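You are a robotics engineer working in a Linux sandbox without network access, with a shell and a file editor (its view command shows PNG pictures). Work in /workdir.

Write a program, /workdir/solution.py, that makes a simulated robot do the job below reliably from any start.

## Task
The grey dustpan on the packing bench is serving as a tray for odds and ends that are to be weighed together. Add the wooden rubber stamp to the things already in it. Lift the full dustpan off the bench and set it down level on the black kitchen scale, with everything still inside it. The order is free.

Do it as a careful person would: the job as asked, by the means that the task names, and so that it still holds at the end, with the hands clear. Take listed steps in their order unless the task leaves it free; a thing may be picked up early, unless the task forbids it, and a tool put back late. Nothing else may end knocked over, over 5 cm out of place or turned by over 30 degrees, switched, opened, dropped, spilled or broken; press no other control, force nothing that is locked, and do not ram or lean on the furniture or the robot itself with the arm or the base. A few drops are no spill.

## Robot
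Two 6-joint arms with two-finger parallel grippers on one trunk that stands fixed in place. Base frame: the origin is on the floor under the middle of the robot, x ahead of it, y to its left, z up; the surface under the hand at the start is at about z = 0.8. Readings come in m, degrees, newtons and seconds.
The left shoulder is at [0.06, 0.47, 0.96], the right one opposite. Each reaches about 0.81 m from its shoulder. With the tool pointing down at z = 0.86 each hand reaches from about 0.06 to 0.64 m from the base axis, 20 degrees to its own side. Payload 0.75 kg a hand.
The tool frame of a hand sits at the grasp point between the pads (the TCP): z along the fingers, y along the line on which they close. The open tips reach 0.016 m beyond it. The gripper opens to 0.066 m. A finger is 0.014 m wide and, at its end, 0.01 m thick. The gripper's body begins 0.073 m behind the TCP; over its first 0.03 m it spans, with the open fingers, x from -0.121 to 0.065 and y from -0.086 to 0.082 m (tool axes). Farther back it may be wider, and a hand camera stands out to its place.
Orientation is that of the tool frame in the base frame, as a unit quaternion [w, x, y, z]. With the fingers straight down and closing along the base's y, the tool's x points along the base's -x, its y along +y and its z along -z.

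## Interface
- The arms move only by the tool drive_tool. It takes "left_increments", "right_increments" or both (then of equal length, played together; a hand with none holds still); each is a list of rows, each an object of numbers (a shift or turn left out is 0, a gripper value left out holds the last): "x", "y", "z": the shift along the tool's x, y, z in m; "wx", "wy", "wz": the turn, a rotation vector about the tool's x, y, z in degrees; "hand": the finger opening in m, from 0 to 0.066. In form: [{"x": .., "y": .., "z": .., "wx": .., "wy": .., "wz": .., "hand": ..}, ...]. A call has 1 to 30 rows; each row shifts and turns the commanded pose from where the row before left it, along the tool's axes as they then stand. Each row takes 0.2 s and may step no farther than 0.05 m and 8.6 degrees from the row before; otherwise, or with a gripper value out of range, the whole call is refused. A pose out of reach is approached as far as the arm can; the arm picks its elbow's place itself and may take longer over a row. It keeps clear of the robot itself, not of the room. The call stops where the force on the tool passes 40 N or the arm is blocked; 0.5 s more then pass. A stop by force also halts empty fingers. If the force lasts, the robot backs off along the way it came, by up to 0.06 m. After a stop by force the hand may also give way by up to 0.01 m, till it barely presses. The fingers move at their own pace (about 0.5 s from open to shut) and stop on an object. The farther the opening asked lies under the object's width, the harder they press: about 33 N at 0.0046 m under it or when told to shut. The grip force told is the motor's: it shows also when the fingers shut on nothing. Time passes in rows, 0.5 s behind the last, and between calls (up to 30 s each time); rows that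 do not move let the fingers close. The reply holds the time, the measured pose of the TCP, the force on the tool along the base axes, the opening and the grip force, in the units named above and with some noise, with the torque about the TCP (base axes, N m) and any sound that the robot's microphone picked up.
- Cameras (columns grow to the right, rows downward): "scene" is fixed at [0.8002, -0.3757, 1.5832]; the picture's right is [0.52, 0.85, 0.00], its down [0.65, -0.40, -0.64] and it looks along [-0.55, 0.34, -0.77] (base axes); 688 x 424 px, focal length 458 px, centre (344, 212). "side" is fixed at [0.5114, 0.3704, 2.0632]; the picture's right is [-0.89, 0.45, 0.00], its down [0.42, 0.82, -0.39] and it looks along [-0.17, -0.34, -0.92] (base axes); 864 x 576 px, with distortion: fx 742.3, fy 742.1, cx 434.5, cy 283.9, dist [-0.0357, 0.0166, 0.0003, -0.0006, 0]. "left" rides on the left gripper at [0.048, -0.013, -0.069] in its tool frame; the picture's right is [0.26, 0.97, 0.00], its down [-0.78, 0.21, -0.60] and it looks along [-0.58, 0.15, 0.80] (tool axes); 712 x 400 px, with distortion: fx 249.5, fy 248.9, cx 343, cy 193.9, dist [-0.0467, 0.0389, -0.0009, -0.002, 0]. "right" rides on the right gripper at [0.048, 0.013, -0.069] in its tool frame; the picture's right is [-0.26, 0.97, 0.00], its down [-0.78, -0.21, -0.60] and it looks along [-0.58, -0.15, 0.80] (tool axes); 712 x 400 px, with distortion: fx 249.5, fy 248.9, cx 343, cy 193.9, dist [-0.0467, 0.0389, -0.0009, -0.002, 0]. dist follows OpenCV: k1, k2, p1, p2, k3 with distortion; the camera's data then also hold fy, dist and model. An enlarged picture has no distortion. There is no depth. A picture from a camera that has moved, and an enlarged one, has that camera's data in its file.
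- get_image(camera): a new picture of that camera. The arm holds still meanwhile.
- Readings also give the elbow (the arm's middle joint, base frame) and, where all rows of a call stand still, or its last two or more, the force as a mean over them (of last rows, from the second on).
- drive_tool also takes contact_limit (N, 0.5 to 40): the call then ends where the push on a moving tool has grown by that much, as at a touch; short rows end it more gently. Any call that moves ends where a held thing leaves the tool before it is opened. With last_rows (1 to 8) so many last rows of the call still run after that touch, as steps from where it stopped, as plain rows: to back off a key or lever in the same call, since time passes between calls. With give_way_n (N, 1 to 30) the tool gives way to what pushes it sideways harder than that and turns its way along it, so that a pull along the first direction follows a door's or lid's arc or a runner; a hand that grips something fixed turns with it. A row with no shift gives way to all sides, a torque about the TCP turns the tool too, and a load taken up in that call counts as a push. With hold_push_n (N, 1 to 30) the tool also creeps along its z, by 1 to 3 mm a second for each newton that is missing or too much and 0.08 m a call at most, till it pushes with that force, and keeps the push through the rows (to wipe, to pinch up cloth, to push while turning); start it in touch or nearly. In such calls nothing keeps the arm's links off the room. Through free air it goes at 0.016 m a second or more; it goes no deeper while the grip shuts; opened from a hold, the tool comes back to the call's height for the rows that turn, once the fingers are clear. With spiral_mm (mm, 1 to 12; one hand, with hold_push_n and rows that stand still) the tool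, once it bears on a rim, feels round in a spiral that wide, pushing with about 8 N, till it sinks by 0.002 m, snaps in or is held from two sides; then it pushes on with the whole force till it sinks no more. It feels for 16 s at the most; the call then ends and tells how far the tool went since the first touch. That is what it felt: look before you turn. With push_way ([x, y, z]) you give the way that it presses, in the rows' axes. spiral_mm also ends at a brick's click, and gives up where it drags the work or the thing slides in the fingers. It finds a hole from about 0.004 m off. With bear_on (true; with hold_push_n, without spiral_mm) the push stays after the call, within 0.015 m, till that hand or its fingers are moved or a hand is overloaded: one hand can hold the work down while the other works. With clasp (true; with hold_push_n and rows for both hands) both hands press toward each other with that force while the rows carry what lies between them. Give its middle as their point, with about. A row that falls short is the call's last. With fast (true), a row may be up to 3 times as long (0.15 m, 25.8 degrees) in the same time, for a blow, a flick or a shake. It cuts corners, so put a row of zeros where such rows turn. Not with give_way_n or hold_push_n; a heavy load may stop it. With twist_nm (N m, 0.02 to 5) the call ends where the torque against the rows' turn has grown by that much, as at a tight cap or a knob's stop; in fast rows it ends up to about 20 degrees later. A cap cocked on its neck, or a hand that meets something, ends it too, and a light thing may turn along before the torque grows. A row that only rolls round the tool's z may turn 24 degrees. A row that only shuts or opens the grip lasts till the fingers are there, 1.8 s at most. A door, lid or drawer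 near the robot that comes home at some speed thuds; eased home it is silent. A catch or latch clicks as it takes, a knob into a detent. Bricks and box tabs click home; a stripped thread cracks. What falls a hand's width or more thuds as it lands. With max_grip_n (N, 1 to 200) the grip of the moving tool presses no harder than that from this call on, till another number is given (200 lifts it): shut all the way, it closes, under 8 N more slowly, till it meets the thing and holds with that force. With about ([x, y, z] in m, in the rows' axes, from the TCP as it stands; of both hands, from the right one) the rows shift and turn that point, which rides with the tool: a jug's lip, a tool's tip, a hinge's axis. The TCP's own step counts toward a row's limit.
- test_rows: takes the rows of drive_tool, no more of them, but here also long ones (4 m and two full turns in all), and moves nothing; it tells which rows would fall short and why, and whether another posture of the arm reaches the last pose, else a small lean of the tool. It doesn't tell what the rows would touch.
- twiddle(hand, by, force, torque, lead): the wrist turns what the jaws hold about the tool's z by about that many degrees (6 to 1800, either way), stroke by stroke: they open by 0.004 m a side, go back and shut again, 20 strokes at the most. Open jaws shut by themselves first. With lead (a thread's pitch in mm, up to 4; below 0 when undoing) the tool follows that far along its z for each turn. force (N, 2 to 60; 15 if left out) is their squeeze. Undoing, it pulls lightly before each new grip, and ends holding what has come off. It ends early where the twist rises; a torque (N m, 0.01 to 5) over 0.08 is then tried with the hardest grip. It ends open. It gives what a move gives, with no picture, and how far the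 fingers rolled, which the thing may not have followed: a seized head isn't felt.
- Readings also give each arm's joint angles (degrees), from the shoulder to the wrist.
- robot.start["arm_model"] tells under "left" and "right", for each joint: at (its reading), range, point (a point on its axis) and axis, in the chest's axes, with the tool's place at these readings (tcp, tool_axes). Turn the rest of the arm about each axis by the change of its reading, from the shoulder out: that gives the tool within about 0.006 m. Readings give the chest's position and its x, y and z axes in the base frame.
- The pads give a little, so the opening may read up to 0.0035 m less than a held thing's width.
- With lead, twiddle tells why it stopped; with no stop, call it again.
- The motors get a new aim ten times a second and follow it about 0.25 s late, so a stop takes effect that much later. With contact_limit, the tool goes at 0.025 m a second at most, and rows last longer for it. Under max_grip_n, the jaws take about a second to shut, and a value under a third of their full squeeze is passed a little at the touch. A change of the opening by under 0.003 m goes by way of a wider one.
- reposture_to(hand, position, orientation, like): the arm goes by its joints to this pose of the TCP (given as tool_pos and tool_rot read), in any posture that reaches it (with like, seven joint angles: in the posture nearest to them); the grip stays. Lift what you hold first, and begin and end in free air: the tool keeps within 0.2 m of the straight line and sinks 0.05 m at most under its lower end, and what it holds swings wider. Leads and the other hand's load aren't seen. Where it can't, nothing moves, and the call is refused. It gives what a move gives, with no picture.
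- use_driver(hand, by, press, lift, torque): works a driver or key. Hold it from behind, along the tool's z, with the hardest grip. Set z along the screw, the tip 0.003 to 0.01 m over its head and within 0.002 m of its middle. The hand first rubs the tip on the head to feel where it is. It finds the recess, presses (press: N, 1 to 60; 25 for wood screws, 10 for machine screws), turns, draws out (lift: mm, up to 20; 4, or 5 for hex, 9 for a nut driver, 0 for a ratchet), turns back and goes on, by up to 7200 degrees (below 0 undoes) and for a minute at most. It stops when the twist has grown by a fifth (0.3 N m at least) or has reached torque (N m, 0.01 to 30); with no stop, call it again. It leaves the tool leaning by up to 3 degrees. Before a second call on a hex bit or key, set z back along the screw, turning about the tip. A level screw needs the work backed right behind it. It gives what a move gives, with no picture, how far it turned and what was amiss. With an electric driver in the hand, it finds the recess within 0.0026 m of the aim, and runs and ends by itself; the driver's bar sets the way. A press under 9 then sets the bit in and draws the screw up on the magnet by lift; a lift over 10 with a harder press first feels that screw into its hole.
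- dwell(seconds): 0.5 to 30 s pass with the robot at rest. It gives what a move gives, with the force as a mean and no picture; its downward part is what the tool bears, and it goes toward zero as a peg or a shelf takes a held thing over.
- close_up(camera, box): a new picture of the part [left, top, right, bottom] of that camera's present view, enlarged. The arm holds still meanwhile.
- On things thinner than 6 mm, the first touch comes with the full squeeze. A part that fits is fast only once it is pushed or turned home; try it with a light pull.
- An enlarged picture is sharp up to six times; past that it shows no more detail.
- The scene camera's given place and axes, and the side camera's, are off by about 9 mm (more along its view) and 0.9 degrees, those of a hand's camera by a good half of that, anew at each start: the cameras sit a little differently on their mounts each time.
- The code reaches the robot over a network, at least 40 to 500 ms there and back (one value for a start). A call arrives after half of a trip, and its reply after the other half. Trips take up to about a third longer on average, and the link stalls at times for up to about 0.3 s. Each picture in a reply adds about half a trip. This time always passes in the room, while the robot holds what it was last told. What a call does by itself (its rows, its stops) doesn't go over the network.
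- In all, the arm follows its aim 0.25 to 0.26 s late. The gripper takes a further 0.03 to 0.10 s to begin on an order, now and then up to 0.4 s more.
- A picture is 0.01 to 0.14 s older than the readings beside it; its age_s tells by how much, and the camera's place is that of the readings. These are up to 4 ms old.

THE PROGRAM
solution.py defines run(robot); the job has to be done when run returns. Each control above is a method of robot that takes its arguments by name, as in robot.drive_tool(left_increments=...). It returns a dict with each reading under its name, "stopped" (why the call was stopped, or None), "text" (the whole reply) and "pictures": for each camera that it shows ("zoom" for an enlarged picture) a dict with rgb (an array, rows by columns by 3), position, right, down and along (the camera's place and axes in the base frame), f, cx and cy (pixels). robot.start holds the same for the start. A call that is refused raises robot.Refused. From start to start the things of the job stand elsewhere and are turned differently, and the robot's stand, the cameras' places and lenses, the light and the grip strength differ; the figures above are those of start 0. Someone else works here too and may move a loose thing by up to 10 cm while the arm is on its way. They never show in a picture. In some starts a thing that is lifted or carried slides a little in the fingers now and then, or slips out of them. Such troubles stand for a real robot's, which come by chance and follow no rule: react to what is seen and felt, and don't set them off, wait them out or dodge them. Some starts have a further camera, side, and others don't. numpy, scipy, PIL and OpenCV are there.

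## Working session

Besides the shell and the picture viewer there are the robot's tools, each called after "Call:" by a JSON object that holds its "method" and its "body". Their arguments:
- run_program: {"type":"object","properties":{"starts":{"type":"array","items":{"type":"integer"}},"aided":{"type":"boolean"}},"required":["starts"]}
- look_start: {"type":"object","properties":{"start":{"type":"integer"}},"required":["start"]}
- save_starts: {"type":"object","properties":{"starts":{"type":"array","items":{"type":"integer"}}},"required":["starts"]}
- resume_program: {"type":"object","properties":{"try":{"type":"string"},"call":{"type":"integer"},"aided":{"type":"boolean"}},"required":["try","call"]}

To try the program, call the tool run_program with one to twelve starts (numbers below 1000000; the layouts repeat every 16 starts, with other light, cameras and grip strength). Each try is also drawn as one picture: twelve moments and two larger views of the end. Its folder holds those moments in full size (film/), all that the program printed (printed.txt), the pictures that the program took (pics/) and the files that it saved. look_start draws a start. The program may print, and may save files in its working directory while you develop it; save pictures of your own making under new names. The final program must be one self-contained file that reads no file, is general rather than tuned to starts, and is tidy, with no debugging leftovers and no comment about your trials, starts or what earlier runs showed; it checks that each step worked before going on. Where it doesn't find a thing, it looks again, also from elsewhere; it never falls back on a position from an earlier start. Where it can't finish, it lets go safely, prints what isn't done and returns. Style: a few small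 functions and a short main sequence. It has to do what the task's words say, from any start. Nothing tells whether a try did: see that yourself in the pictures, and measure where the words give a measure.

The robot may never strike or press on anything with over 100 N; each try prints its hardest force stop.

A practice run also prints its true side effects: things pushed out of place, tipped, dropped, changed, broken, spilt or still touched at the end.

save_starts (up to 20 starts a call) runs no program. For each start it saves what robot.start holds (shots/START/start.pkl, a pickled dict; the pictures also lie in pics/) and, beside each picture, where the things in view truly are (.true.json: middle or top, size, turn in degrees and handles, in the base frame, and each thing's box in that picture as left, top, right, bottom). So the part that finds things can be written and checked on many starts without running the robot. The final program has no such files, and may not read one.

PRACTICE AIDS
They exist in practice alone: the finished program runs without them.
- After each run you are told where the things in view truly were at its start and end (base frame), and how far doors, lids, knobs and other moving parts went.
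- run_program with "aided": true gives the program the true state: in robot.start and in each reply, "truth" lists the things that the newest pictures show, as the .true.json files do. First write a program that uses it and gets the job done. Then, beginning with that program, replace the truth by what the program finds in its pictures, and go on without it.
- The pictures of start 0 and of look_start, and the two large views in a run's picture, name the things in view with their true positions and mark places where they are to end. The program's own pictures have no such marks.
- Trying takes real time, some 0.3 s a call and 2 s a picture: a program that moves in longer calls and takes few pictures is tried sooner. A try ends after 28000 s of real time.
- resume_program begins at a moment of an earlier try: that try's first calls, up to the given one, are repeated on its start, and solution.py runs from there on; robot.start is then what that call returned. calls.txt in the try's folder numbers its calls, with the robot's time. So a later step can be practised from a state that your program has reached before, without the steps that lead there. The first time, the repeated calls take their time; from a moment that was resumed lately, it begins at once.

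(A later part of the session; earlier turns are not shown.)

View /workdir/pics/m0.png

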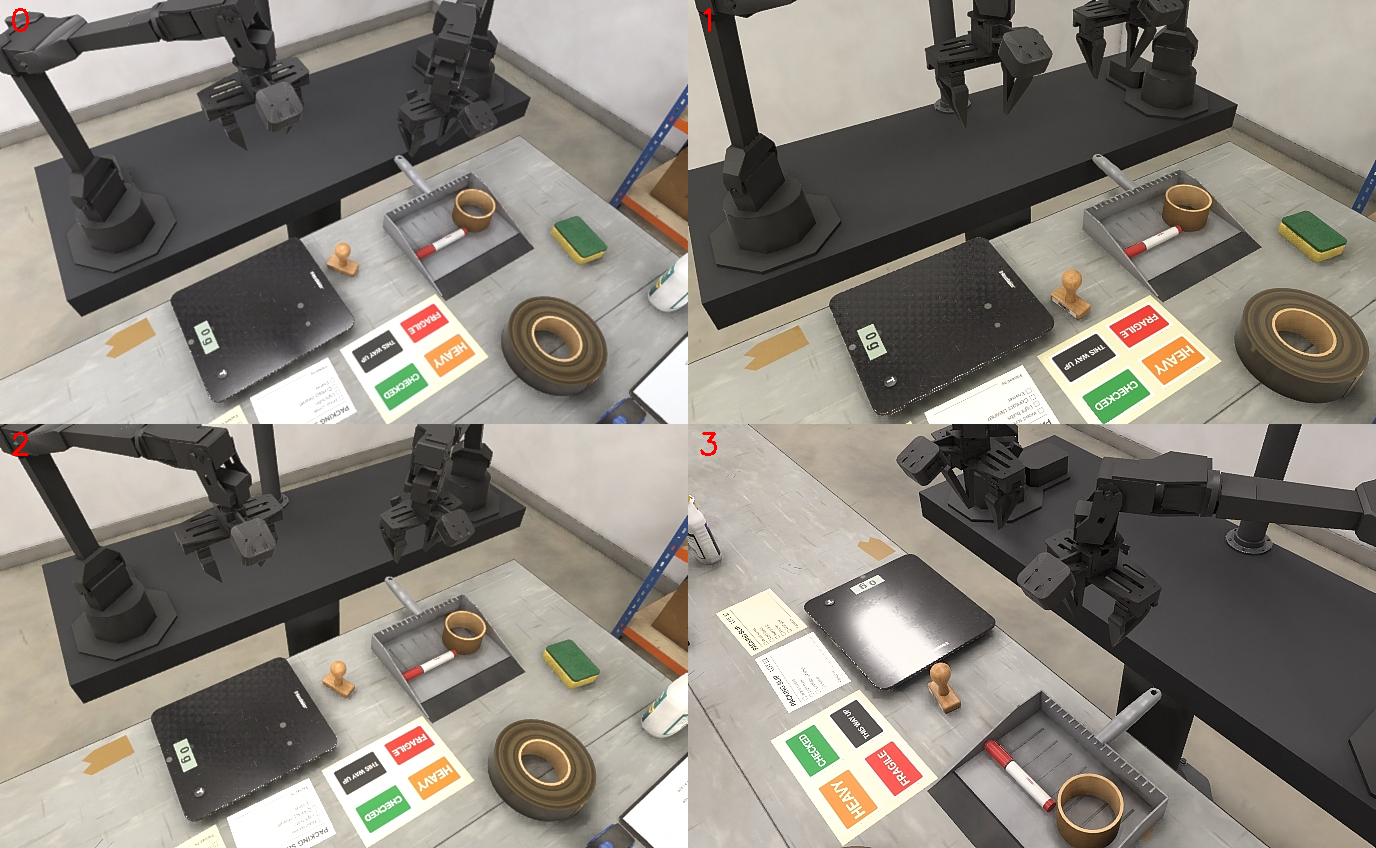

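View /workdir/pics/m4.png

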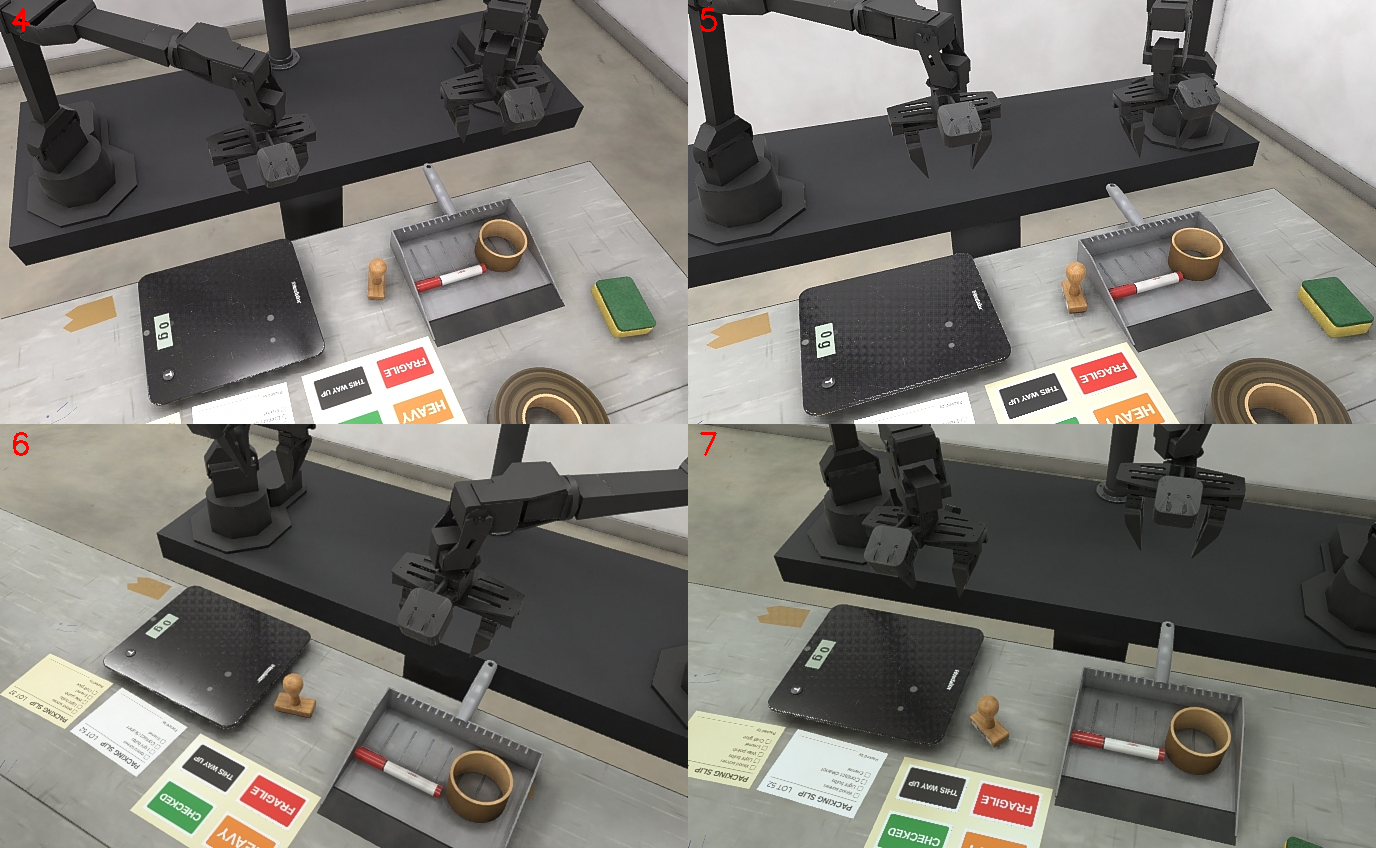

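View /workdir/pics/m8.png

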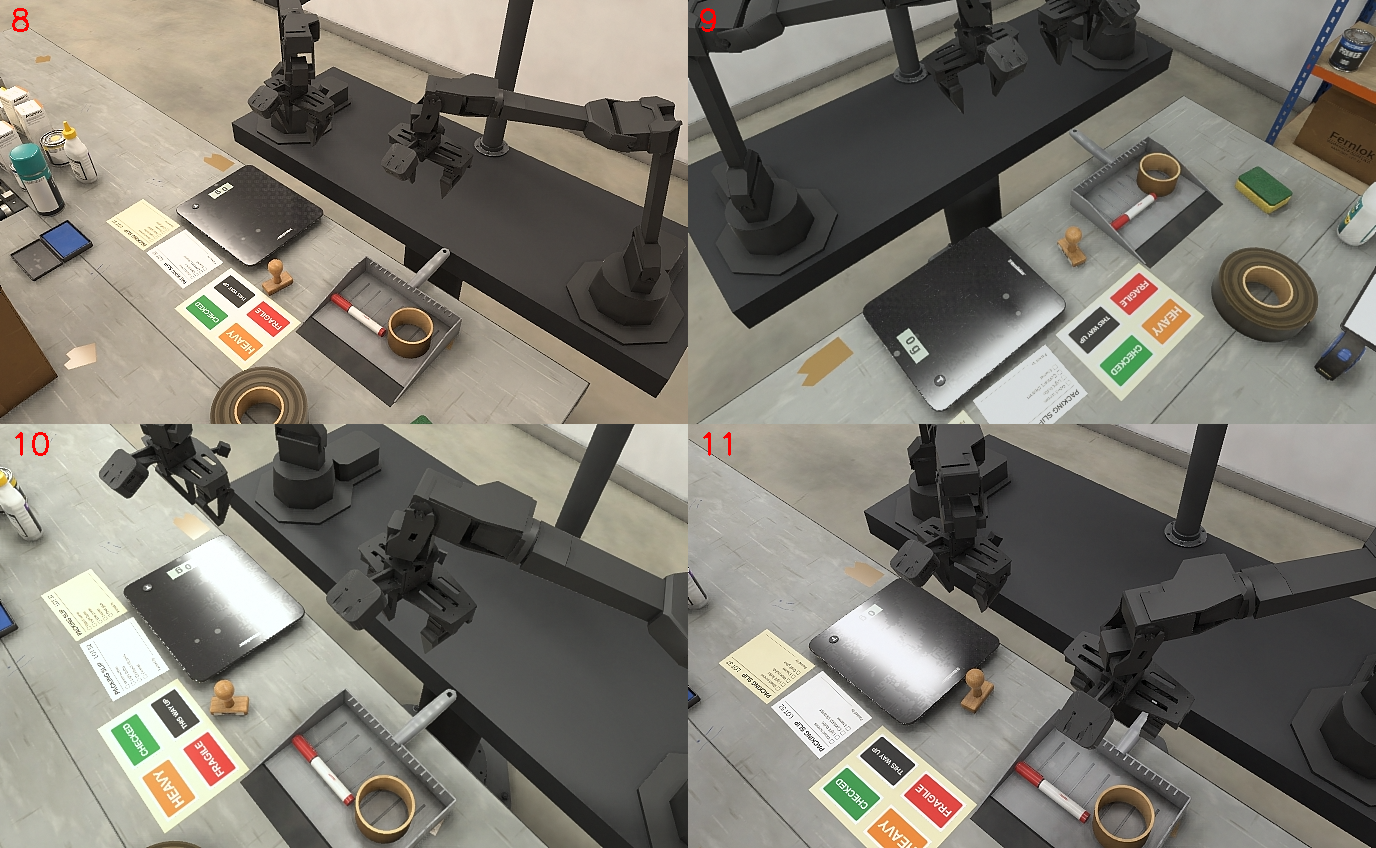

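View /workdir/pics/m12.png

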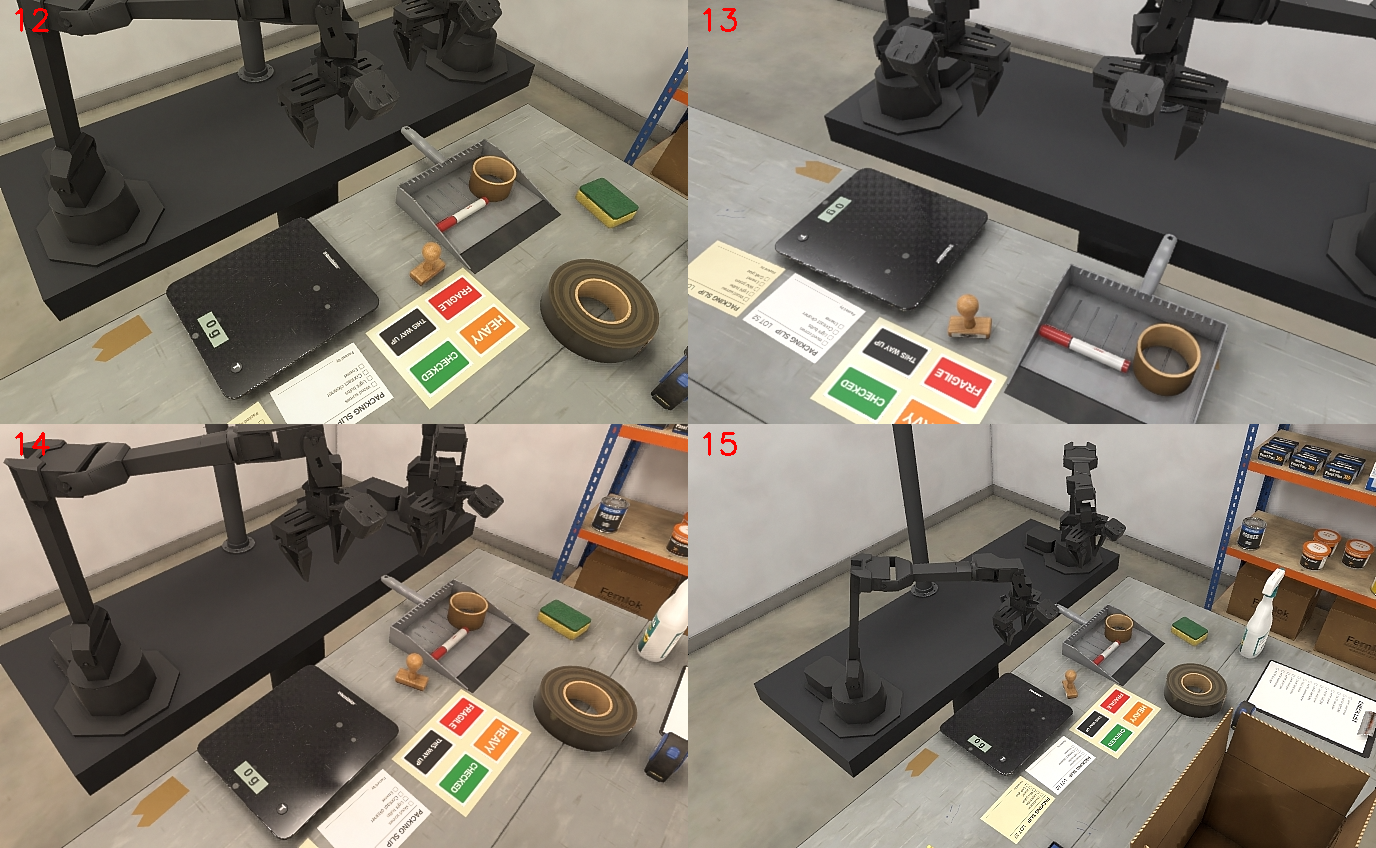

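```bash
cd /workdir; mkdir -p dev; cat > dev/base.py <<'E'
import numpy as np, cv2, pickle
from scipy.spatial.transform import Rotation as Rot
np.set_printoptions(precision=4, suppress=True, linewidth=160)
DOWN = np.diag([-1., 1., -1.])
def rot(axis, deg):
    a = np.array({'x':[1,0,0],'y':[0,1,0],'z':[0,0,1]}[axis] if isinstance(axis,str) else axis, float)
    return Rot.from_rotvec(a/np.linalg.norm(a)*np.radians(deg)).as_matrix()
class Bot:
    def __init__(s, robot):
        s.r = robot; s.last = robot.start; s.n = 0
    def pose(s, h):
        q = s.last[h+'_tool_rot']
        return np.array(s.last[h+'_tool_pos']), Rot.from_quat([*q[1:], q[0]]).as_matrix()
    def rows(s, p0, R0, p1, R1, step=0.04, turn=7.):
        rv = Rot.from_matrix(R0.T@R1).as_rotvec()
        n = int(max(1, np.ceil(np.linalg.norm(p1-p0)/step), np.ceil(np.degrees(np.linalg.norm(rv))/turn)))
        out=[]; R=R0
        for i in range(n):
            d = R.T@(p1-p0)/n; w=np.degrees(rv)/n
            out.append(dict(x=float(d[0]),y=float(d[1]),z=float(d[2]),wx=float(w[0]),wy=float(w[1]),wz=float(w[2])))
            R = R@Rot.from_rotvec(rv/n).as_matrix()
        return out
    def drive(s, h, rows, **kw):
        for i in range(0,len(rows),30):
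            s.last = s.r.drive_tool(**{h+'_increments':rows[i:i+30]}, **kw)
            if s.last['stopped']: break
        s.show(h)
        return s.last
    def show(s,h):
        L=s.last; p,R=s.pose(h)
        print(f"t={L['clock']:.1f} {h} p={p} rv={np.degrees(Rot.from_matrix(R@DOWN.T).as_rotvec()).round(1)} F={L[h+'_force']} T={L[h+'_torque']} w={L[h+'_gripper_width']} g={L[h+'_gripper_force']} stop={L['stopped']} pics={list(L.get('pictures',{}))}")
    def move(s, h, p, R=None, step=0.04, turn=7., **kw):
        p0,R0 = s.pose(h)
        print('  ->',np.array(p))
        return s.drive(h, s.rows(p0,R0,np.array(p,float),R0 if R is None else R,step,turn), **kw)
    def grip(s,h,w,**kw):
        return s.drive(h,[dict(hand=w)],**kw)
    def pic(s, cam, box=None, tag=None):
        r = s.r.get_image(camera=cam) if box is None else s.r.close_up(camera=cam, box=[int(b) for b in box])
        P = r['pictures'][cam if box is None else 'zoom']
        s.n+=1
        pickle.dump(r, open(f'r{s.n:02d}_{tag or cam}.pkl','wb'))
        s.last_pic = r
        return P
def T(reply, name, top=False):
    for t in reply.get('truth',[]):
        if t['name']==name and ('top' in t)==top: return t
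E
cat > dev/e1.py <<'E'
def run(robot):
    b=Bot(robot)
    print(robot.start['truth'][:2] if isinstance(robot.start['truth'],list) else robot.start['truth'])
    b.move('left',[0.25,0.33,1.1],DOWN)
    print(b.last['text'])
    b.drive('left',[{}]*2)
    b.drive('left',[{}]*2)
    b.move('left',[0.25,0.33,1.1],DOWN)
    b.pic('side',[320,330,560,550]); print({k:v for k,v in b.last_pic['pictures']['zoom'].items() if k!='rgb'}, b.last_pic['pictures']['zoom']['rgb'].shape)
    print(b.last_pic['text'])
    b.pic('scene',[370,140,550,310]); print({k:v for k,v in b.last_pic['pictures']['zoom'].items() if k!='rgb'}, b.last_pic['pictures']['zoom']['rgb'].shape)
    b.pic('scene',[300,220,390,290])
    b.move('left',[0.33,0.137,1.0],DOWN)
    b.pic('left')
    b.pic('left',[150,0,550,300]); print({k:v for k,v in b.last_pic['pictures']['zoom'].items() if k!='rgb'}, b.last_pic['pictures']['zoom']['rgb'].shape)
    b.move('left',[0.33,0.33,0.95],rot('z',-90)@DOWN)
    b.pic('left')
    b.move('left',[0.25,0.33,1.1],DOWN)
    b.move('right',[0.36,-0.12,0.95],rot('z',60)@DOWN)
    b.pic('right')
    b.move('right',[0.36,-0.12,1.05],rot('z',60)@DOWN)
    b.move('right',[0.33,-0.28,1.0],DOWN)
    b.pic('right')
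    print(robot.test_rows(right_increments=[dict(y=0.4)]))
E
cat dev/base.py dev/e1.py > solution.py
```

```text
(no output)
```

Call:
{"method": "run_program", "body": {"starts": [0], "aided": true}}

```text
start 0: the program ran to its end; ended at 20 s after 19 calls; force stops 0; side effects: none; picture: runs/002_start0/film.png
truly, at the start (base frame, m): rubber stamp middle [0.363, -0.114, 0.839], turned -146.0 degrees; dustpan top [0.4, 0.137, 0.805], turned 0.0 degrees; dustpan middle [0.362, 0.137, 0.832], turned 0.0 degrees; kitchen scale pan top [0.375, -0.282, 0.824], turned 0.0 degrees; marker pen middle [0.425, 0.087, 0.813], turned -90.0 degrees; empty tape core middle [0.4, 0.197, 0.828], turned -90.0 degrees; fragile label middle [0.548, -0.047, 0.801], turned -90.0 degrees; kitchen scale middle [0.375, -0.3, 0.812], turned 0.0 degrees; label backing sheet middle [0.585, -0.1, 0.8], turned -90.0 degrees; heavy label middle [0.621, -0.047, 0.801], turned -90.0 degrees; this way up label middle [0.548, -0.153, 0.801], turned -90.0 degrees; sponge middle [0.57, 0.34, 0.816]; kitchen scale tare button middle [0.453, -0.406, 0.825], slid to -0.0 (shut 0.0, open 0.002); spare tape roll middle [0.705, 0.11, 0.824], turned -90.0 degrees; checked label middle [0.621, -0.153, 0.801], turned -90.0 degrees; packing slip middle [0.56, -0.312, 0.8]
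truly, at the end (base frame, m): rubber stamp middle [0.363, -0.114, 0.839], turned -146.0 degrees; dustpan top [0.4, 0.137, 0.805], turned 0.0 degrees; dustpan middle [0.362, 0.137, 0.832], turned 0.0 degrees; kitchen scale pan top [0.375, -0.282, 0.824], turned 0.0 degrees; kitchen scale middle [0.375, -0.3, 0.812], turned 0.0 degrees; kitchen scale tare button middle [0.453, -0.406, 0.825], slid to -0.0 (shut 0.0, open 0.002); packing slip middle [0.56, -0.312, 0.8]; this way up label middle [0.548, -0.153, 0.801], turned -90.0 degrees; empty tape core middle [0.4, 0.197, 0.828], turned -90.0 degrees; packing slip middle [0.56, -0.475, 0.8]; label backing sheet middle [0.585, -0.1, 0.8], turned -90.0 degrees; fragile label middle [0.548, -0.047, 0.801], turned -90.0 degrees; checked label middle [0.621, -0.153, 0.801], turned -90.0 degrees; marker pen middle [0.425, 0.087, 0.813], turned -90.0 degrees; heavy label middle [0.621, -0.047, 0.801], turned -90.0 degrees; sponge middle [0.57, 0.34, 0.816]
truly, parts that move: kitchen scale tare button slides from 0 (shut) to 2 (open) mm: -0 at the start, -0 to -0 on the way, -0 at the end; spray bottle trigger turns from 0 (shut) to 20 (open) degrees: -0 at the start, -0 to -0 on the way, -0 at the end
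 short by 0.108 m and 0.0 degrees; no clear posture reaches the last pose from here)', 'truth': [{'name': 'rubber stamp', 'centre': [0.363, -0.114, 0.839], 'size': [0.062, 0.032, 0.078], 'yaw': -146.0, 'tilt': 0, 'foot_top_z': [0.8, 0.878], 'handles': [[0.363, -0.114, 0.861]]}, {'name': 'dustpan', 'top': [0.4, 0.137, 0.805], 'size': [0.143, 0.202], 'yaw': 0.0}, {'name': 'dustpan', 'centre': [0.362, 0.137, 0.832], 'size': [0.343, 0.245, 0.064], 'yaw': 0.0, 'tilt': 0, 'foot_top_z': [0.8, 0.864], 'handles': [[0.243, 0.137, 0.849]]}, {'name': 'kitchen scale pan', 'top': [0.375, -0.282, 0.824], 'size': [0.216, 0.2], 'yaw': 0.0}, {'name': 'kitchen scale', 'centre': [0.375, -0.3, 0.812], 'size': [0.24, 0.28, 0.024], 'yaw': 0.0, 'tilt': 0, 'foot_top_z': [0.8, 0.824]}, {'name': 'kitchen scale tare button', 'centre': [0.453, -0.406, 0.825], 'handles': [[0.453, -0.406, 0.827]], 'moves': 'slides', 'axis': [0.0, 0.0, -1.0], 'now': -0.0, 'shut_open': [0.0, 0.002]}, {'name': 'packing slip', 'centre': [0.56, -0.312, 0.8], 'corners': [[0.616, -0.241, 0.8], [0.511, -0.235, 0.8], [0.504, -0.383, 0.8], [0.608, -0.389, 0.8]], 'top_z': 0.801}, {'name': 'this way up label', 'centre': [0.548, -0.153, 0.801], 'size': [0.09, 0.055, 0.0], 'yaw': -90.0, 'tilt': 0, 'foot_top_z': [0.8, 0.801]}, {'name': 'empty tape core', 'centre': [0.4, 0.197, 0.828], 'size': [0.084, 0.084, 0.048], 'yaw': -90.0, 'tilt': 0, 'foot_top_z': [0.803, 0.852]}, {'name': 'packing slip', 'centre': [0.56, -0.475, 0.8], 'corners': [[0.615, -0.547, 0.8], [0.61, -0.399, 0.8], [0.505, -0.403, 0.8], [0.51, -0.551, 0.8]], 'top_z': 0.801}, {'name': 'label backing sheet', 'centre': [0.585, -0.1, 0.8], 'size': [0.22, 0.15, 0.0], 'yaw': -90.0, 'tilt': 0, 'foot_top_z': [0.8, 0.8]}, {'name': 'fragile label', 'centre': [0.548, -0.047, 0.801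], 'size': [0.09, 0.055, 0.0], 'yaw': -90.0, 'tilt': 0, 'foot_top_z': [0.8, 0.801]}, {'name': 'checked label', 'centre': [0.621, -0.153, 0.801], 'size': [0.09, 0.055, 0.0], 'yaw': -90.0, 'tilt': 0, 'foot_top_z': [0.8, 0.801]}, {'name': 'marker pen', 'centre': [0.425, 0.087, 0.813], 'size': [0.135, 0.02, 0.018], 'yaw': -90.0, 'tilt': 0, 'foot_top_z': [0.804, 0.822]}, {'name': 'heavy label', 'centre': [0.621, -0.047, 0.801], 'size': [0.09, 0.055, 0.0], 'yaw': -90.0, 'tilt': 0, 'foot_top_z': [0.8, 0.801]}, {'name': 'sponge', 'centre': [0.57, 0.34, 0.816], 'corners': [[0.619, 0.362, 0.803], [0.531, 0.377, 0.803], [0.521, 0.318, 0.817], [0.609, 0.303, 0.829]], 'top_z': 0.832}], 'pictures': {}}
```

```bash
cd /workdir; ls runs/002_start0 runs/002_start0/pics; cut -c1-400 runs/002_start0/printed.txt; cat runs/002_start0/calls.txt | cut -c1-200
```

```text
runs/002_start0:
calls.txt
film
film.png
pics
printed.txt
r01_side.pkl
r02_scene.pkl
r03_scene.pkl
r04_left.pkl
r05_left.pkl
r06_left.pkl
r07_right.pkl
r08_right.pkl
solution.py

runs/002_start0/pics:
000_left.json
000_left.png
000_right.json
000_right.png
000_scene.json
000_scene.png
000_side.json
000_side.png
005_zoom.json
005_zoom.png
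006_zoom.json
006_zoom.png
007_zoom.json
007_zoom.png
010_left.json
010_left.png
011_zoom.json
011_zoom.png
013_left.json
013_left.png
017_right.json
017_right.png
021_right.json
021_right.png
[{'name': 'rubber stamp', 'centre': [0.363, -0.114, 0.839], 'size': [0.062, 0.032, 0.078], 'yaw': -146.0, 'tilt': 0, 'foot_top_z': [0.8, 0.878], 'handles': [[0.363, -0.114, 0.861]]}, {'name': 'dustpan', 'top': [0.4, 0.137, 0.805], 'size': [0.143, 0.202], 'yaw': 0.0}]
  -> [0.25 0.33 1.1 ]
t=2.0 left p=[0.2514 0.3269 1.0982] rv=[-0.3 -0.1 -0.1] F=[8.2, -7.4, 5.3] T=[-0.15, -0.42, 0.05] w=0.0662 g=0.1 stop=None pics=[]
clock: 2.0
left_tool_pos: [0.2514, 0.3269, 1.0982]
left_tool_rot: [0.001, 0.001, 1.0, -0.003]
left_force: [8.2, -7.4, 5.3]
left_torque: [-0.15, -0.42, 0.05]
left_gripper_width: 0.0662
left_gripper_force: 0.1
left_joint angles: [36.6, -22.4, 0.0, 105.2, 0.2, 97.0, 36.5]
left_elbow: [0.0115, 0.5066, 1.2609]
right_tool_pos: [0.2898, -0.204, 1.1355]
right_tool_rot: [-0.003, 0.0, 1.0, -0.003]
right_force: [-2.0, -1.0, -1.7]
right_torque: [0.04, -0.15, 0.0]
right_gripper_width: 0.0658
right_gripper_force: 0.1
right_joint angles: [49.2, 0.6, 0.0, 74.8, 0.1, 105.0, 49.2]
right_elbow: [0.0997, -0.4238, 1.2568]
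left joints allow a turn about the tool's z of: [210.0, -130.0]
chest position: [-0.0001, -0.0, 0.9599]
chest axes: [[1.0, 0.0, 0.0], [0.0, 1.0, 0.0], [0.0, 0.0, 1.0]]
t=3.0 left p=[0.2512 0.3286 1.0983] rv=[-0.3  0.  -0.1] F=[8.5, -6.6, 4.3] T=[-0.13, -0.35, 0.0] w=0.0662 g=0.1 stop=None pics=[]
t=4.0 left p=[0.2511 0.3288 1.0982] rv=[-0.3  0.  -0.1] F=[7.3, -6.8, 3.8] T=[-0.13, -0.38, 0.05] w=0.0662 g=0.1 stop=None pics=[]
  -> [0.25 0.33 1.1 ]
t=4.7 left p=[0.2493 0.3301 1.0988] rv=[-0.1  0.2  0.2] F=[7.2, -5.0, 0.5] T=[-0.3, -0.28, -0.06] w=0.0662 g=0.0 stop=None pics=[]
{'position': array([0.5114, 0.3704, 2.0632]), 'right': array([-0.8915,  0.453 ,  0.    ]), 'down': array([ 0.418 ,  0.8226, -0.3854]), 'along': array([-0.1746, -0.3436, -0.9227]), 'f': 1931.1, 'cx': 417.3, 'cy': -120.2, 'age_s': 0.034} (576, 864, 3)
2.60 times; it has an f, cx and cy of its own
{'position': array([ 0.8002, -0.3757,  1.5832]), 'right': array([0.5237, 0.8519, 0.    ]), 'down': array([ 0.6536, -0.4018, -0.6413]), 'along': array([-0.5463,  0.3359, -0.7673]), 'f': 1143.4, 'cx': 54.7, 'cy': 179.6, 'age_s': 0.051} (424, 688, 3)
  -> [0.33  0.137 1.   ]
t=6.8 left p=[0.3264 0.1428 1.0055] rv=[ 0.1 -0.2 -0.1] F=[-7.6, 10.7, -3.1] T=[0.27, 0.35, -0.01] w=0.0662 g=0.1 stop=None pics=[]
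{'position': array([0.2789, 0.129 , 1.0737]), 'right': array([-0.2532,  0.9674, -0.0004]), 'down': array([0.7736, 0.2027, 0.6003]), 'along': array([ 0.5808,  0.1517, -0.7997]), 'f': 325.5, 'cx': 345.4, 'cy': 256.5, 'age_s': 0.046} (398, 712, 3)
  -> [0.33 0.33 0.95]
t=10.2 left p=[0.3323 0.3245 0.9438] rv=[ -0.4   0.9 -89.8] F=[11.9, -6.3, 0.6] T=[0.23, 0.32, 0.0] w=0.0662 g=0.0 stop=None pics=[]
  -> [0.25 0.33 1.1 ]
t=13.4 left p=[0.2486 0.3326 1.0962] rv=[ 0.1 -0.2 -0.1] F=[2.4, -0.5, -7.0] T=[-0.32, -0.29, -0.05] w=0.0662 g=0.0 stop=None pics=[]
  -> [ 0.36 -0.12  0.95]
t=15.8 right p=[ 0.3585 -0.1231  0.9516] rv=[-0.5  0.2 59.7] F=[-10.8, -13.3, -1.3] T=[-0.28, 0.34, -0.06] w=0.0658 g=0.0 stop=None pics=[]
  -> [ 0.36 -0.12  1.05]
t=17.1 right p=[ 0.3618 -0.1169  1.038 ] rv=[-0.4  0.5 60.3] F=[-4.6, -5.6, -7.3] T=[0.15, -0.31, 0.01] w=0.0658 g=0.0 stop=None pics=[]
  -> [ 0.33 -0.28  1.  ]
t=19.4 right p=[ 0.3317 -0.2776  1.0028] rv=[0.3 0.5 0.5] F=[12.2, 8.7, 3.5] T=[-0.3, 0.33, 0.06] w=0.0658 g=0.1 stop=None pics=[]
{'stopped': None, 'text': 'right hand would fall short: row 1 (row 1: the arm is stretched; short by 0.108 m and 0.0 degrees; no clear posture reaches the last pose from here)', 'right hand would fall short': 'row 1 (row 1: the arm is stretched; short by 0.108 m and 0.0 degrees; no clear posture reaches the last pose from here)', 'truth': [{'name': 'rubber stamp', 'centre': [0.363, -0.114, 0.839],
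1 2.0 s drive_tool
2 3.0 s drive_tool
3 4.0 s drive_tool
4 4.7 s drive_tool
5 4.8 s close_up
6 4.9 s close_up
7 5.0 s close_up
8 6.8 s drive_tool
9 6.9 s get_image
10 7.0 s close_up
11 10.2 s drive_tool
12 10.2 s get_image
13 13.4 s drive_tool
14 15.8 s drive_tool
15 15.9 s get_image
16 17.1 s drive_tool
17 19.4 s drive_tool
18 19.5 s get_image
19 19.6 s test_rows
```

View /workdir/runs/002_start0/pics/005_zoom.png

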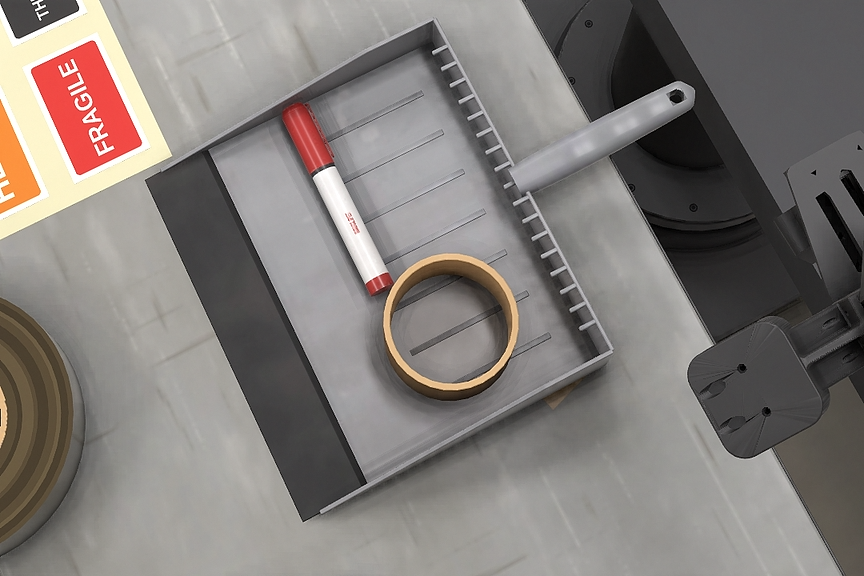

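View /workdir/runs/002_start0/pics/006_zoom.png

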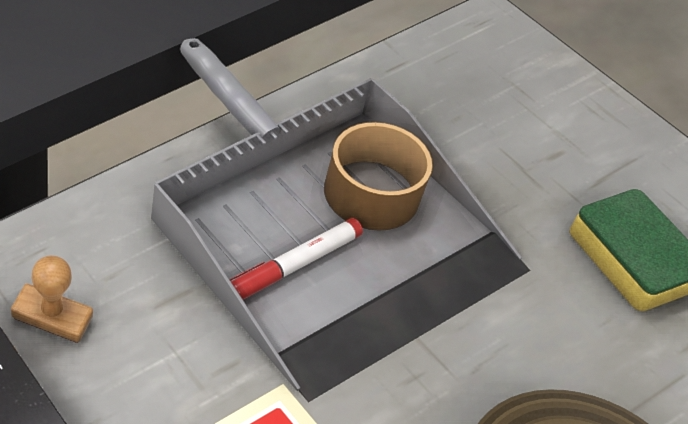

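```bash
cd /workdir; cat > dev/mont.py <<'E'
import cv2,sys,numpy as np
def mont(files,out,cols=2,w=712,h=400):
    ims=[]
    for f in files:
        im=cv2.imread(f) if isinstance(f,str) else f
        s=min(w/im.shape[1],h/im.shape[0]); im=cv2.resize(im,None,fx=s,fy=s,interpolation=cv2.INTER_AREA if s<1 else cv2.INTER_CUBIC)
        c=np.zeros((h,w,3),np.uint8); c[:im.shape[0],:im.shape[1]]=im[:h,:w]; ims.append(c)
    while len(ims)%cols: ims.append(np.zeros((h,w,3),np.uint8))
    cv2.imwrite(out,np.vstack([np.hstack(ims[i:i+cols]) for i in range(0,len(ims),cols)]))
if __name__=='__main__': mont(sys.argv[2:],sys.argv[1])
E
cd runs/002_start0/pics; python3 /workdir/dev/mont.py /workdir/pics/a.png 007_zoom.png 010_left.png 011_zoom.png 013_left.png 017_right.png 021_right.png
```

```text
(no output)
```

View /workdir/pics/a.png

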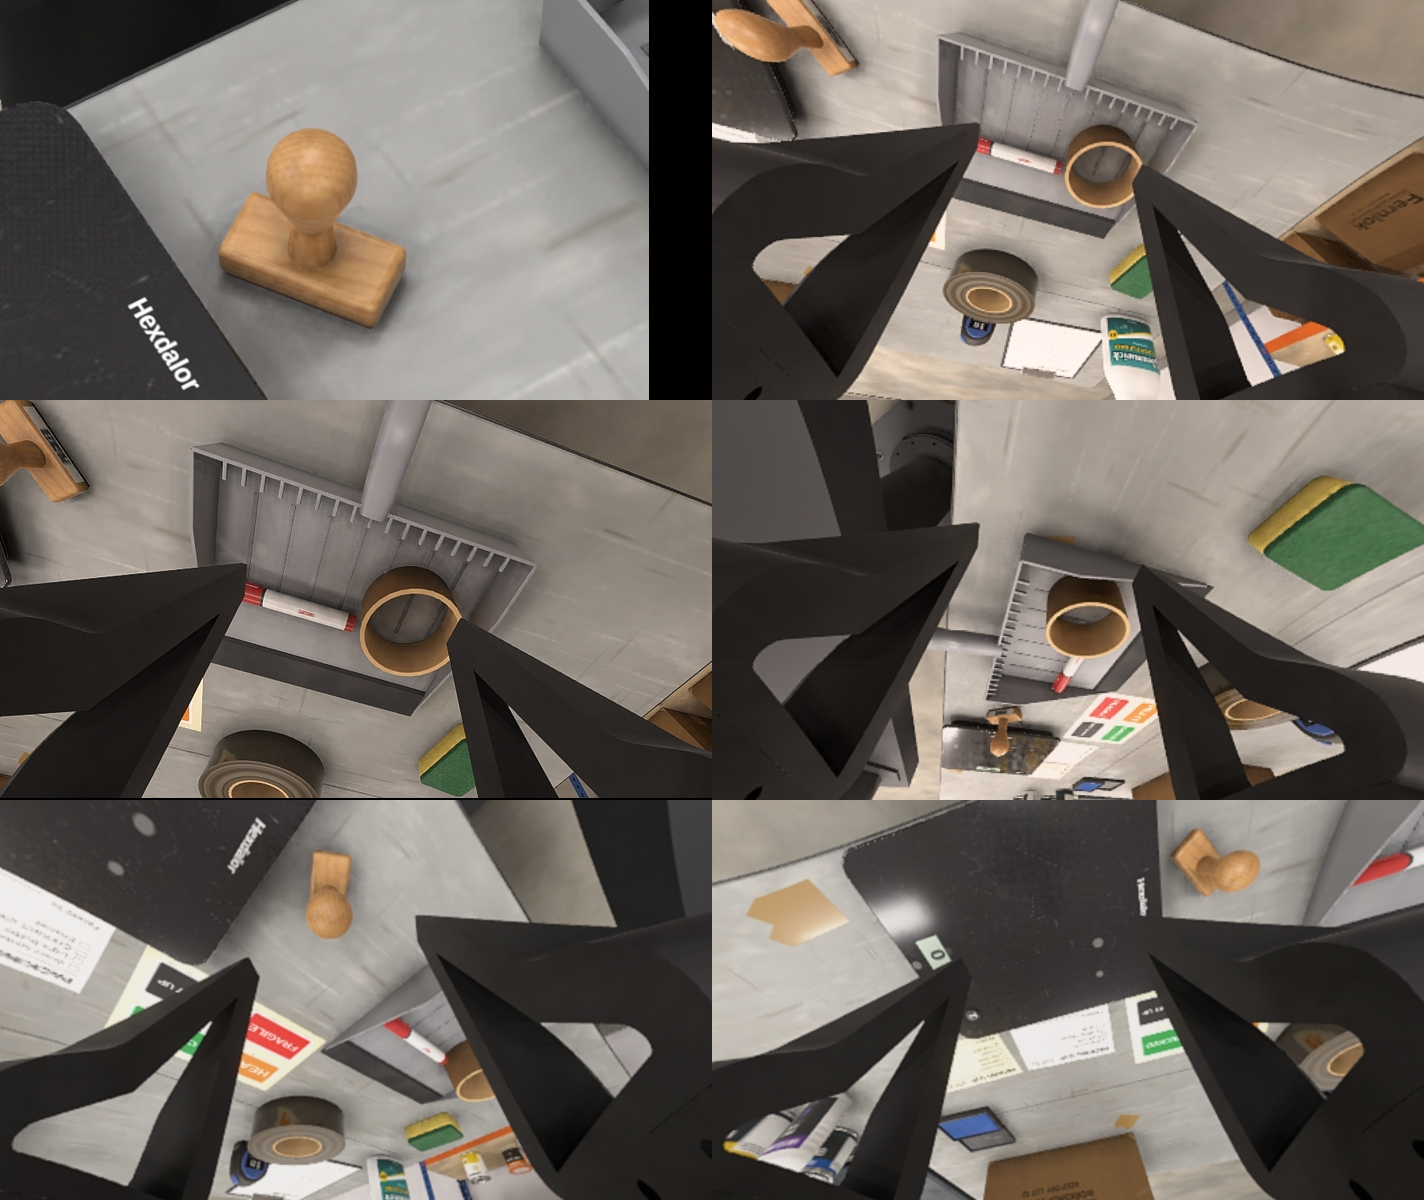

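```bash
cd /workdir; cat >> dev/base.py <<'E'
def tr(b, names=('dustpan','rubber stamp','marker pen','empty tape core')):
    b.pic('scene')
    for n in names:
        t=T(b.last_pic,n)
        if t: print('      ',n,t['centre'],'yaw',t['yaw'],'tilt',t['tilt'],t['foot_top_z'],t.get('handles',''))
def go(b,h,p,R,**kw):
    b.move(h,p,R,**kw); b.move(h,p,R)
E
cat > dev/e2.py <<'E'
def run(robot):
    b=Bot(robot)
    d=T(robot.start,'dustpan',True)['top']; d=np.array(d)
    g=d+[-0.108,0,0.040]
    go(b,'left',g+[0,0,0.08],DOWN)
    b.pic('left')
    go(b,'left',g,DOWN,step=0.02)
    b.pic('left')
    b.grip('left',0.0); tr(b)
    b.pic('left')
    b.drive('left',[dict(z=-0.005)]*4); tr(b)
    b.drive('left',[dict(z=-0.005)]*4); tr(b)
    b.drive('left',[dict(z=-0.005)]*4); tr(b)
    b.pic('left'); b.pic('scene',[370,120,550,310])
    b.last=robot.dwell(seconds=5); b.show('left'); tr(b)
    b.last=robot.dwell(seconds=10); b.show('left'); tr(b)
    b.drive('left',[dict(wy=-2)]*4); tr(b)
    b.drive('left',[dict(wy=2)]*4); tr(b)
    b.drive('left',[dict(z=0.005)]*12); tr(b)
    b.grip('left',0.066); tr(b)
    b.move('left',g+[0,0,0.15],DOWN)
    b.move('left',[0.25,0.33,1.1],DOWN)
    d=np.array(T(b.last_pic,'dustpan',True)['top'])
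    g=d+[-0.02,-0.112,0.022]
    R=rot('y',-25)@DOWN
    b.grip('right',0.04)
    go(b,'right',g+[0,0,0.1],R)
    b.pic('right')
    go(b,'right',g,R,step=0.02); tr(b)
    b.pic('right')
    b.grip('right',0.0); tr(b)
    b.pic('right')
    up=R.T@[0,0,0.005]; row=dict(x=up[0],y=up[1],z=up[2])
    for i in range(3):
        b.drive('right',[row]*4); tr(b)
    b.pic('right'); b.pic('scene',[370,120,550,310])
    b.last=robot.dwell(seconds=10); b.show('right'); tr(b)
    b.drive('right',[{k:-v for k,v in row.items()}]*12); tr(b)
    b.grip('right',0.04); tr(b)
    b.move('right',g+[0,0,0.1],R)
E
cat dev/base.py dev/e2.py > solution.py
```

```text
(no output)
```

Call:
{"method": "run_program", "body": {"starts": [0], "aided": true}}

```text
start 0: the program ran to its end; ended at 65 s after 57 calls; force stops 0; side effects: none; picture: runs/003_start0/film.png
truly, at the start (base frame, m): rubber stamp middle [0.363, -0.114, 0.839], turned -146.0 degrees; dustpan top [0.4, 0.137, 0.805], turned 0.0 degrees; dustpan middle [0.362, 0.137, 0.832], turned 0.0 degrees; kitchen scale pan top [0.375, -0.282, 0.824], turned 0.0 degrees; marker pen middle [0.425, 0.087, 0.813], turned -90.0 degrees; empty tape core middle [0.4, 0.197, 0.828], turned -90.0 degrees; fragile label middle [0.548, -0.047, 0.801], turned -90.0 degrees; kitchen scale middle [0.375, -0.3, 0.812], turned 0.0 degrees; label backing sheet middle [0.585, -0.1, 0.8], turned -90.0 degrees; heavy label middle [0.621, -0.047, 0.801], turned -90.0 degrees; this way up label middle [0.548, -0.153, 0.801], turned -90.0 degrees; sponge middle [0.57, 0.34, 0.816]; kitchen scale tare button middle [0.453, -0.406, 0.825], slid to -0.0 (shut 0.0, open 0.002); spare tape roll middle [0.705, 0.11, 0.824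], turned -90.0 degrees; checked label middle [0.621, -0.153, 0.801], turned -90.0 degrees; packing slip middle [0.56, -0.312, 0.8]
truly, at the end (base frame, m): rubber stamp middle [0.363, -0.114, 0.839], turned -146.0 degrees; dustpan top [0.407, 0.133, 0.805], turned -2.0 degrees; dustpan middle [0.37, 0.134, 0.832], turned -2.0 degrees; kitchen scale pan top [0.375, -0.282, 0.824], turned 0.0 degrees; marker pen middle [0.419, 0.083, 0.812], turned -93.0 degrees; empty tape core middle [0.406, 0.192, 0.828], turned -89.0 degrees; fragile label middle [0.549, -0.062, 0.801], turned -88.0 degrees; label backing sheet middle [0.588, -0.113, 0.8], turned -88.0 degrees; this way up label middle [0.554, -0.168, 0.801], turned -88.0 degrees; heavy label middle [0.622, -0.059, 0.801], turned -88.0 degrees; checked label middle [0.626, -0.165, 0.801], turned -88.0 degrees; kitchen scale middle [0.375, -0.3, 0.812], turned 0.0 degrees; spare tape roll middle [0.705, 0.11, 0.824], turned -90.0 degrees; packing slip middle [0.56, -0.312, 0.8]; sponge middle [0.57, 0.34, 0.816]; top desk pedestal drawer middle [0.493, 0.05, 0.503], slid to 0.0 (shut 0.0, open 0.455)
truly, parts that move: kitchen scale tare button slides from 0 (shut) to 2 (open) mm: -0 at the start, -0 to -0 on the way, -0 at the end; top desk pedestal drawer slides from 0 (shut) to 455 (open) mm: 0 at the start, 0 to 0 on the way, 0 at the end
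3.5   1.2] F=[0.6, -0.6, -12.3] T=[-0.03, -0.1, 0.21] w=0.0028 g=32.9 stop=None pics=[]
       dustpan [0.366, 0.127, 0.838] yaw -2.0 tilt 1 [0.801, 0.874] [[0.248, 0.132, 0.857]]
       rubber stamp [0.363, -0.114, 0.839] yaw -146.0 tilt 0 [0.8, 0.878] [[0.363, -0.114, 0.861]]
       marker pen [0.415, 0.077, 0.817] yaw -93.0 tilt 53 [0.802, 0.831] 
       empty tape core [0.402, 0.186, 0.832] yaw -89.0 tilt 1 [0.807, 0.857] 
t=48.8 right p=[0.3738 0.0093 0.8467] rv=[ -3.2 -23.4   1. ] F=[-0.6, -0.2, -12.6] T=[-0.06, -0.15, 0.16] w=0.0028 g=32.9 stop=None pics=[]
       dustpan [0.366, 0.128, 0.856] yaw -2.0 tilt 1 [0.82, 0.893] [[0.248, 0.132, 0.876]]
       rubber stamp [0.363, -0.114, 0.839] yaw -146.0 tilt 0 [0.8, 0.878] [[0.363, -0.114, 0.861]]
       marker pen [0.415, 0.078, 0.836] yaw -93.0 tilt 53 [0.821, 0.85] 
       empty tape core [0.401, 0.188, 0.851] yaw -89.0 tilt 1 [0.826, 0.876] 
t=59.7 right p=[0.375  0.0111 0.8527] rv=[ -2.8 -23.8   0.9] F=[3.8, 7.0, -9.7] T=[-0.2, -0.05, 0.05] w=0.0028 g=33.5 stop=None pics=[]
       dustpan [0.367, 0.13, 0.864] yaw -2.0 tilt 1 [0.829, 0.899] [[0.249, 0.134, 0.883]]
       rubber stamp [0.363, -0.114, 0.839] yaw -146.0 tilt 0 [0.8, 0.878] [[0.363, -0.114, 0.861]]
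       marker pen [0.416, 0.08, 0.843] yaw -93.0 tilt 53 [0.829, 0.856] 
       empty tape core [0.403, 0.189, 0.859] yaw -89.0 tilt 1 [0.835, 0.883] 
t=62.7 right p=[0.3771 0.0145 0.8214] rv=[ -0.5 -24.8   0.5] F=[1.8, 4.8, 2.9] T=[-0.74, 0.28, -0.22] w=0.0028 g=33.7 stop=None pics=[]
       dustpan [0.37, 0.133, 0.837] yaw -2.0 tilt 2 [0.8, 0.874] [[0.251, 0.137, 0.854]]
       rubber stamp [0.363, -0.114, 0.839] yaw -146.0 tilt 0 [0.8, 0.878] [[0.363, -0.114, 0.861]]
       marker pen [0.419, 0.083, 0.815] yaw -93.0 tilt 55 [0.799, 0.831] 
       empty tape core [0.406, 0.192, 0.835] yaw -89.0 tilt 2 [0.809, 0.861] 
t=63.8 right p=[0.3773 0.0145 0.8213] rv=[ -0.3 -25.    0. ] F=[-4.4, -10.8, 2.1] T=[-0.14, 0.14, -0.07] w=0.04 g=0.1 stop=None pics=[]
       dustpan [0.37, 0.134, 0.832] yaw -2.0 tilt 0 [0.8, 0.864] [[0.251, 0.139, 0.849]]
       rubber stamp [0.363, -0.114, 0.839] yaw -146.0 tilt 0 [0.8, 0.878] [[0.363, -0.114, 0.861]]
       marker pen [0.419, 0.083, 0.812] yaw -93.0 tilt 54 [0.798, 0.825] 
       empty tape core [0.406, 0.192, 0.828] yaw -89.0 tilt 0 [0.803, 0.852] 
  -> [0.379 0.017 0.927]
t=65.1 right p=[0.377  0.0163 0.9021] rv=[ -1.7 -24.4   0.6] F=[-0.9, -0.4, -8.1] T=[0.27, -0.2, 0.15] w=0.04 g=0.1 stop=None pics=[]
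```

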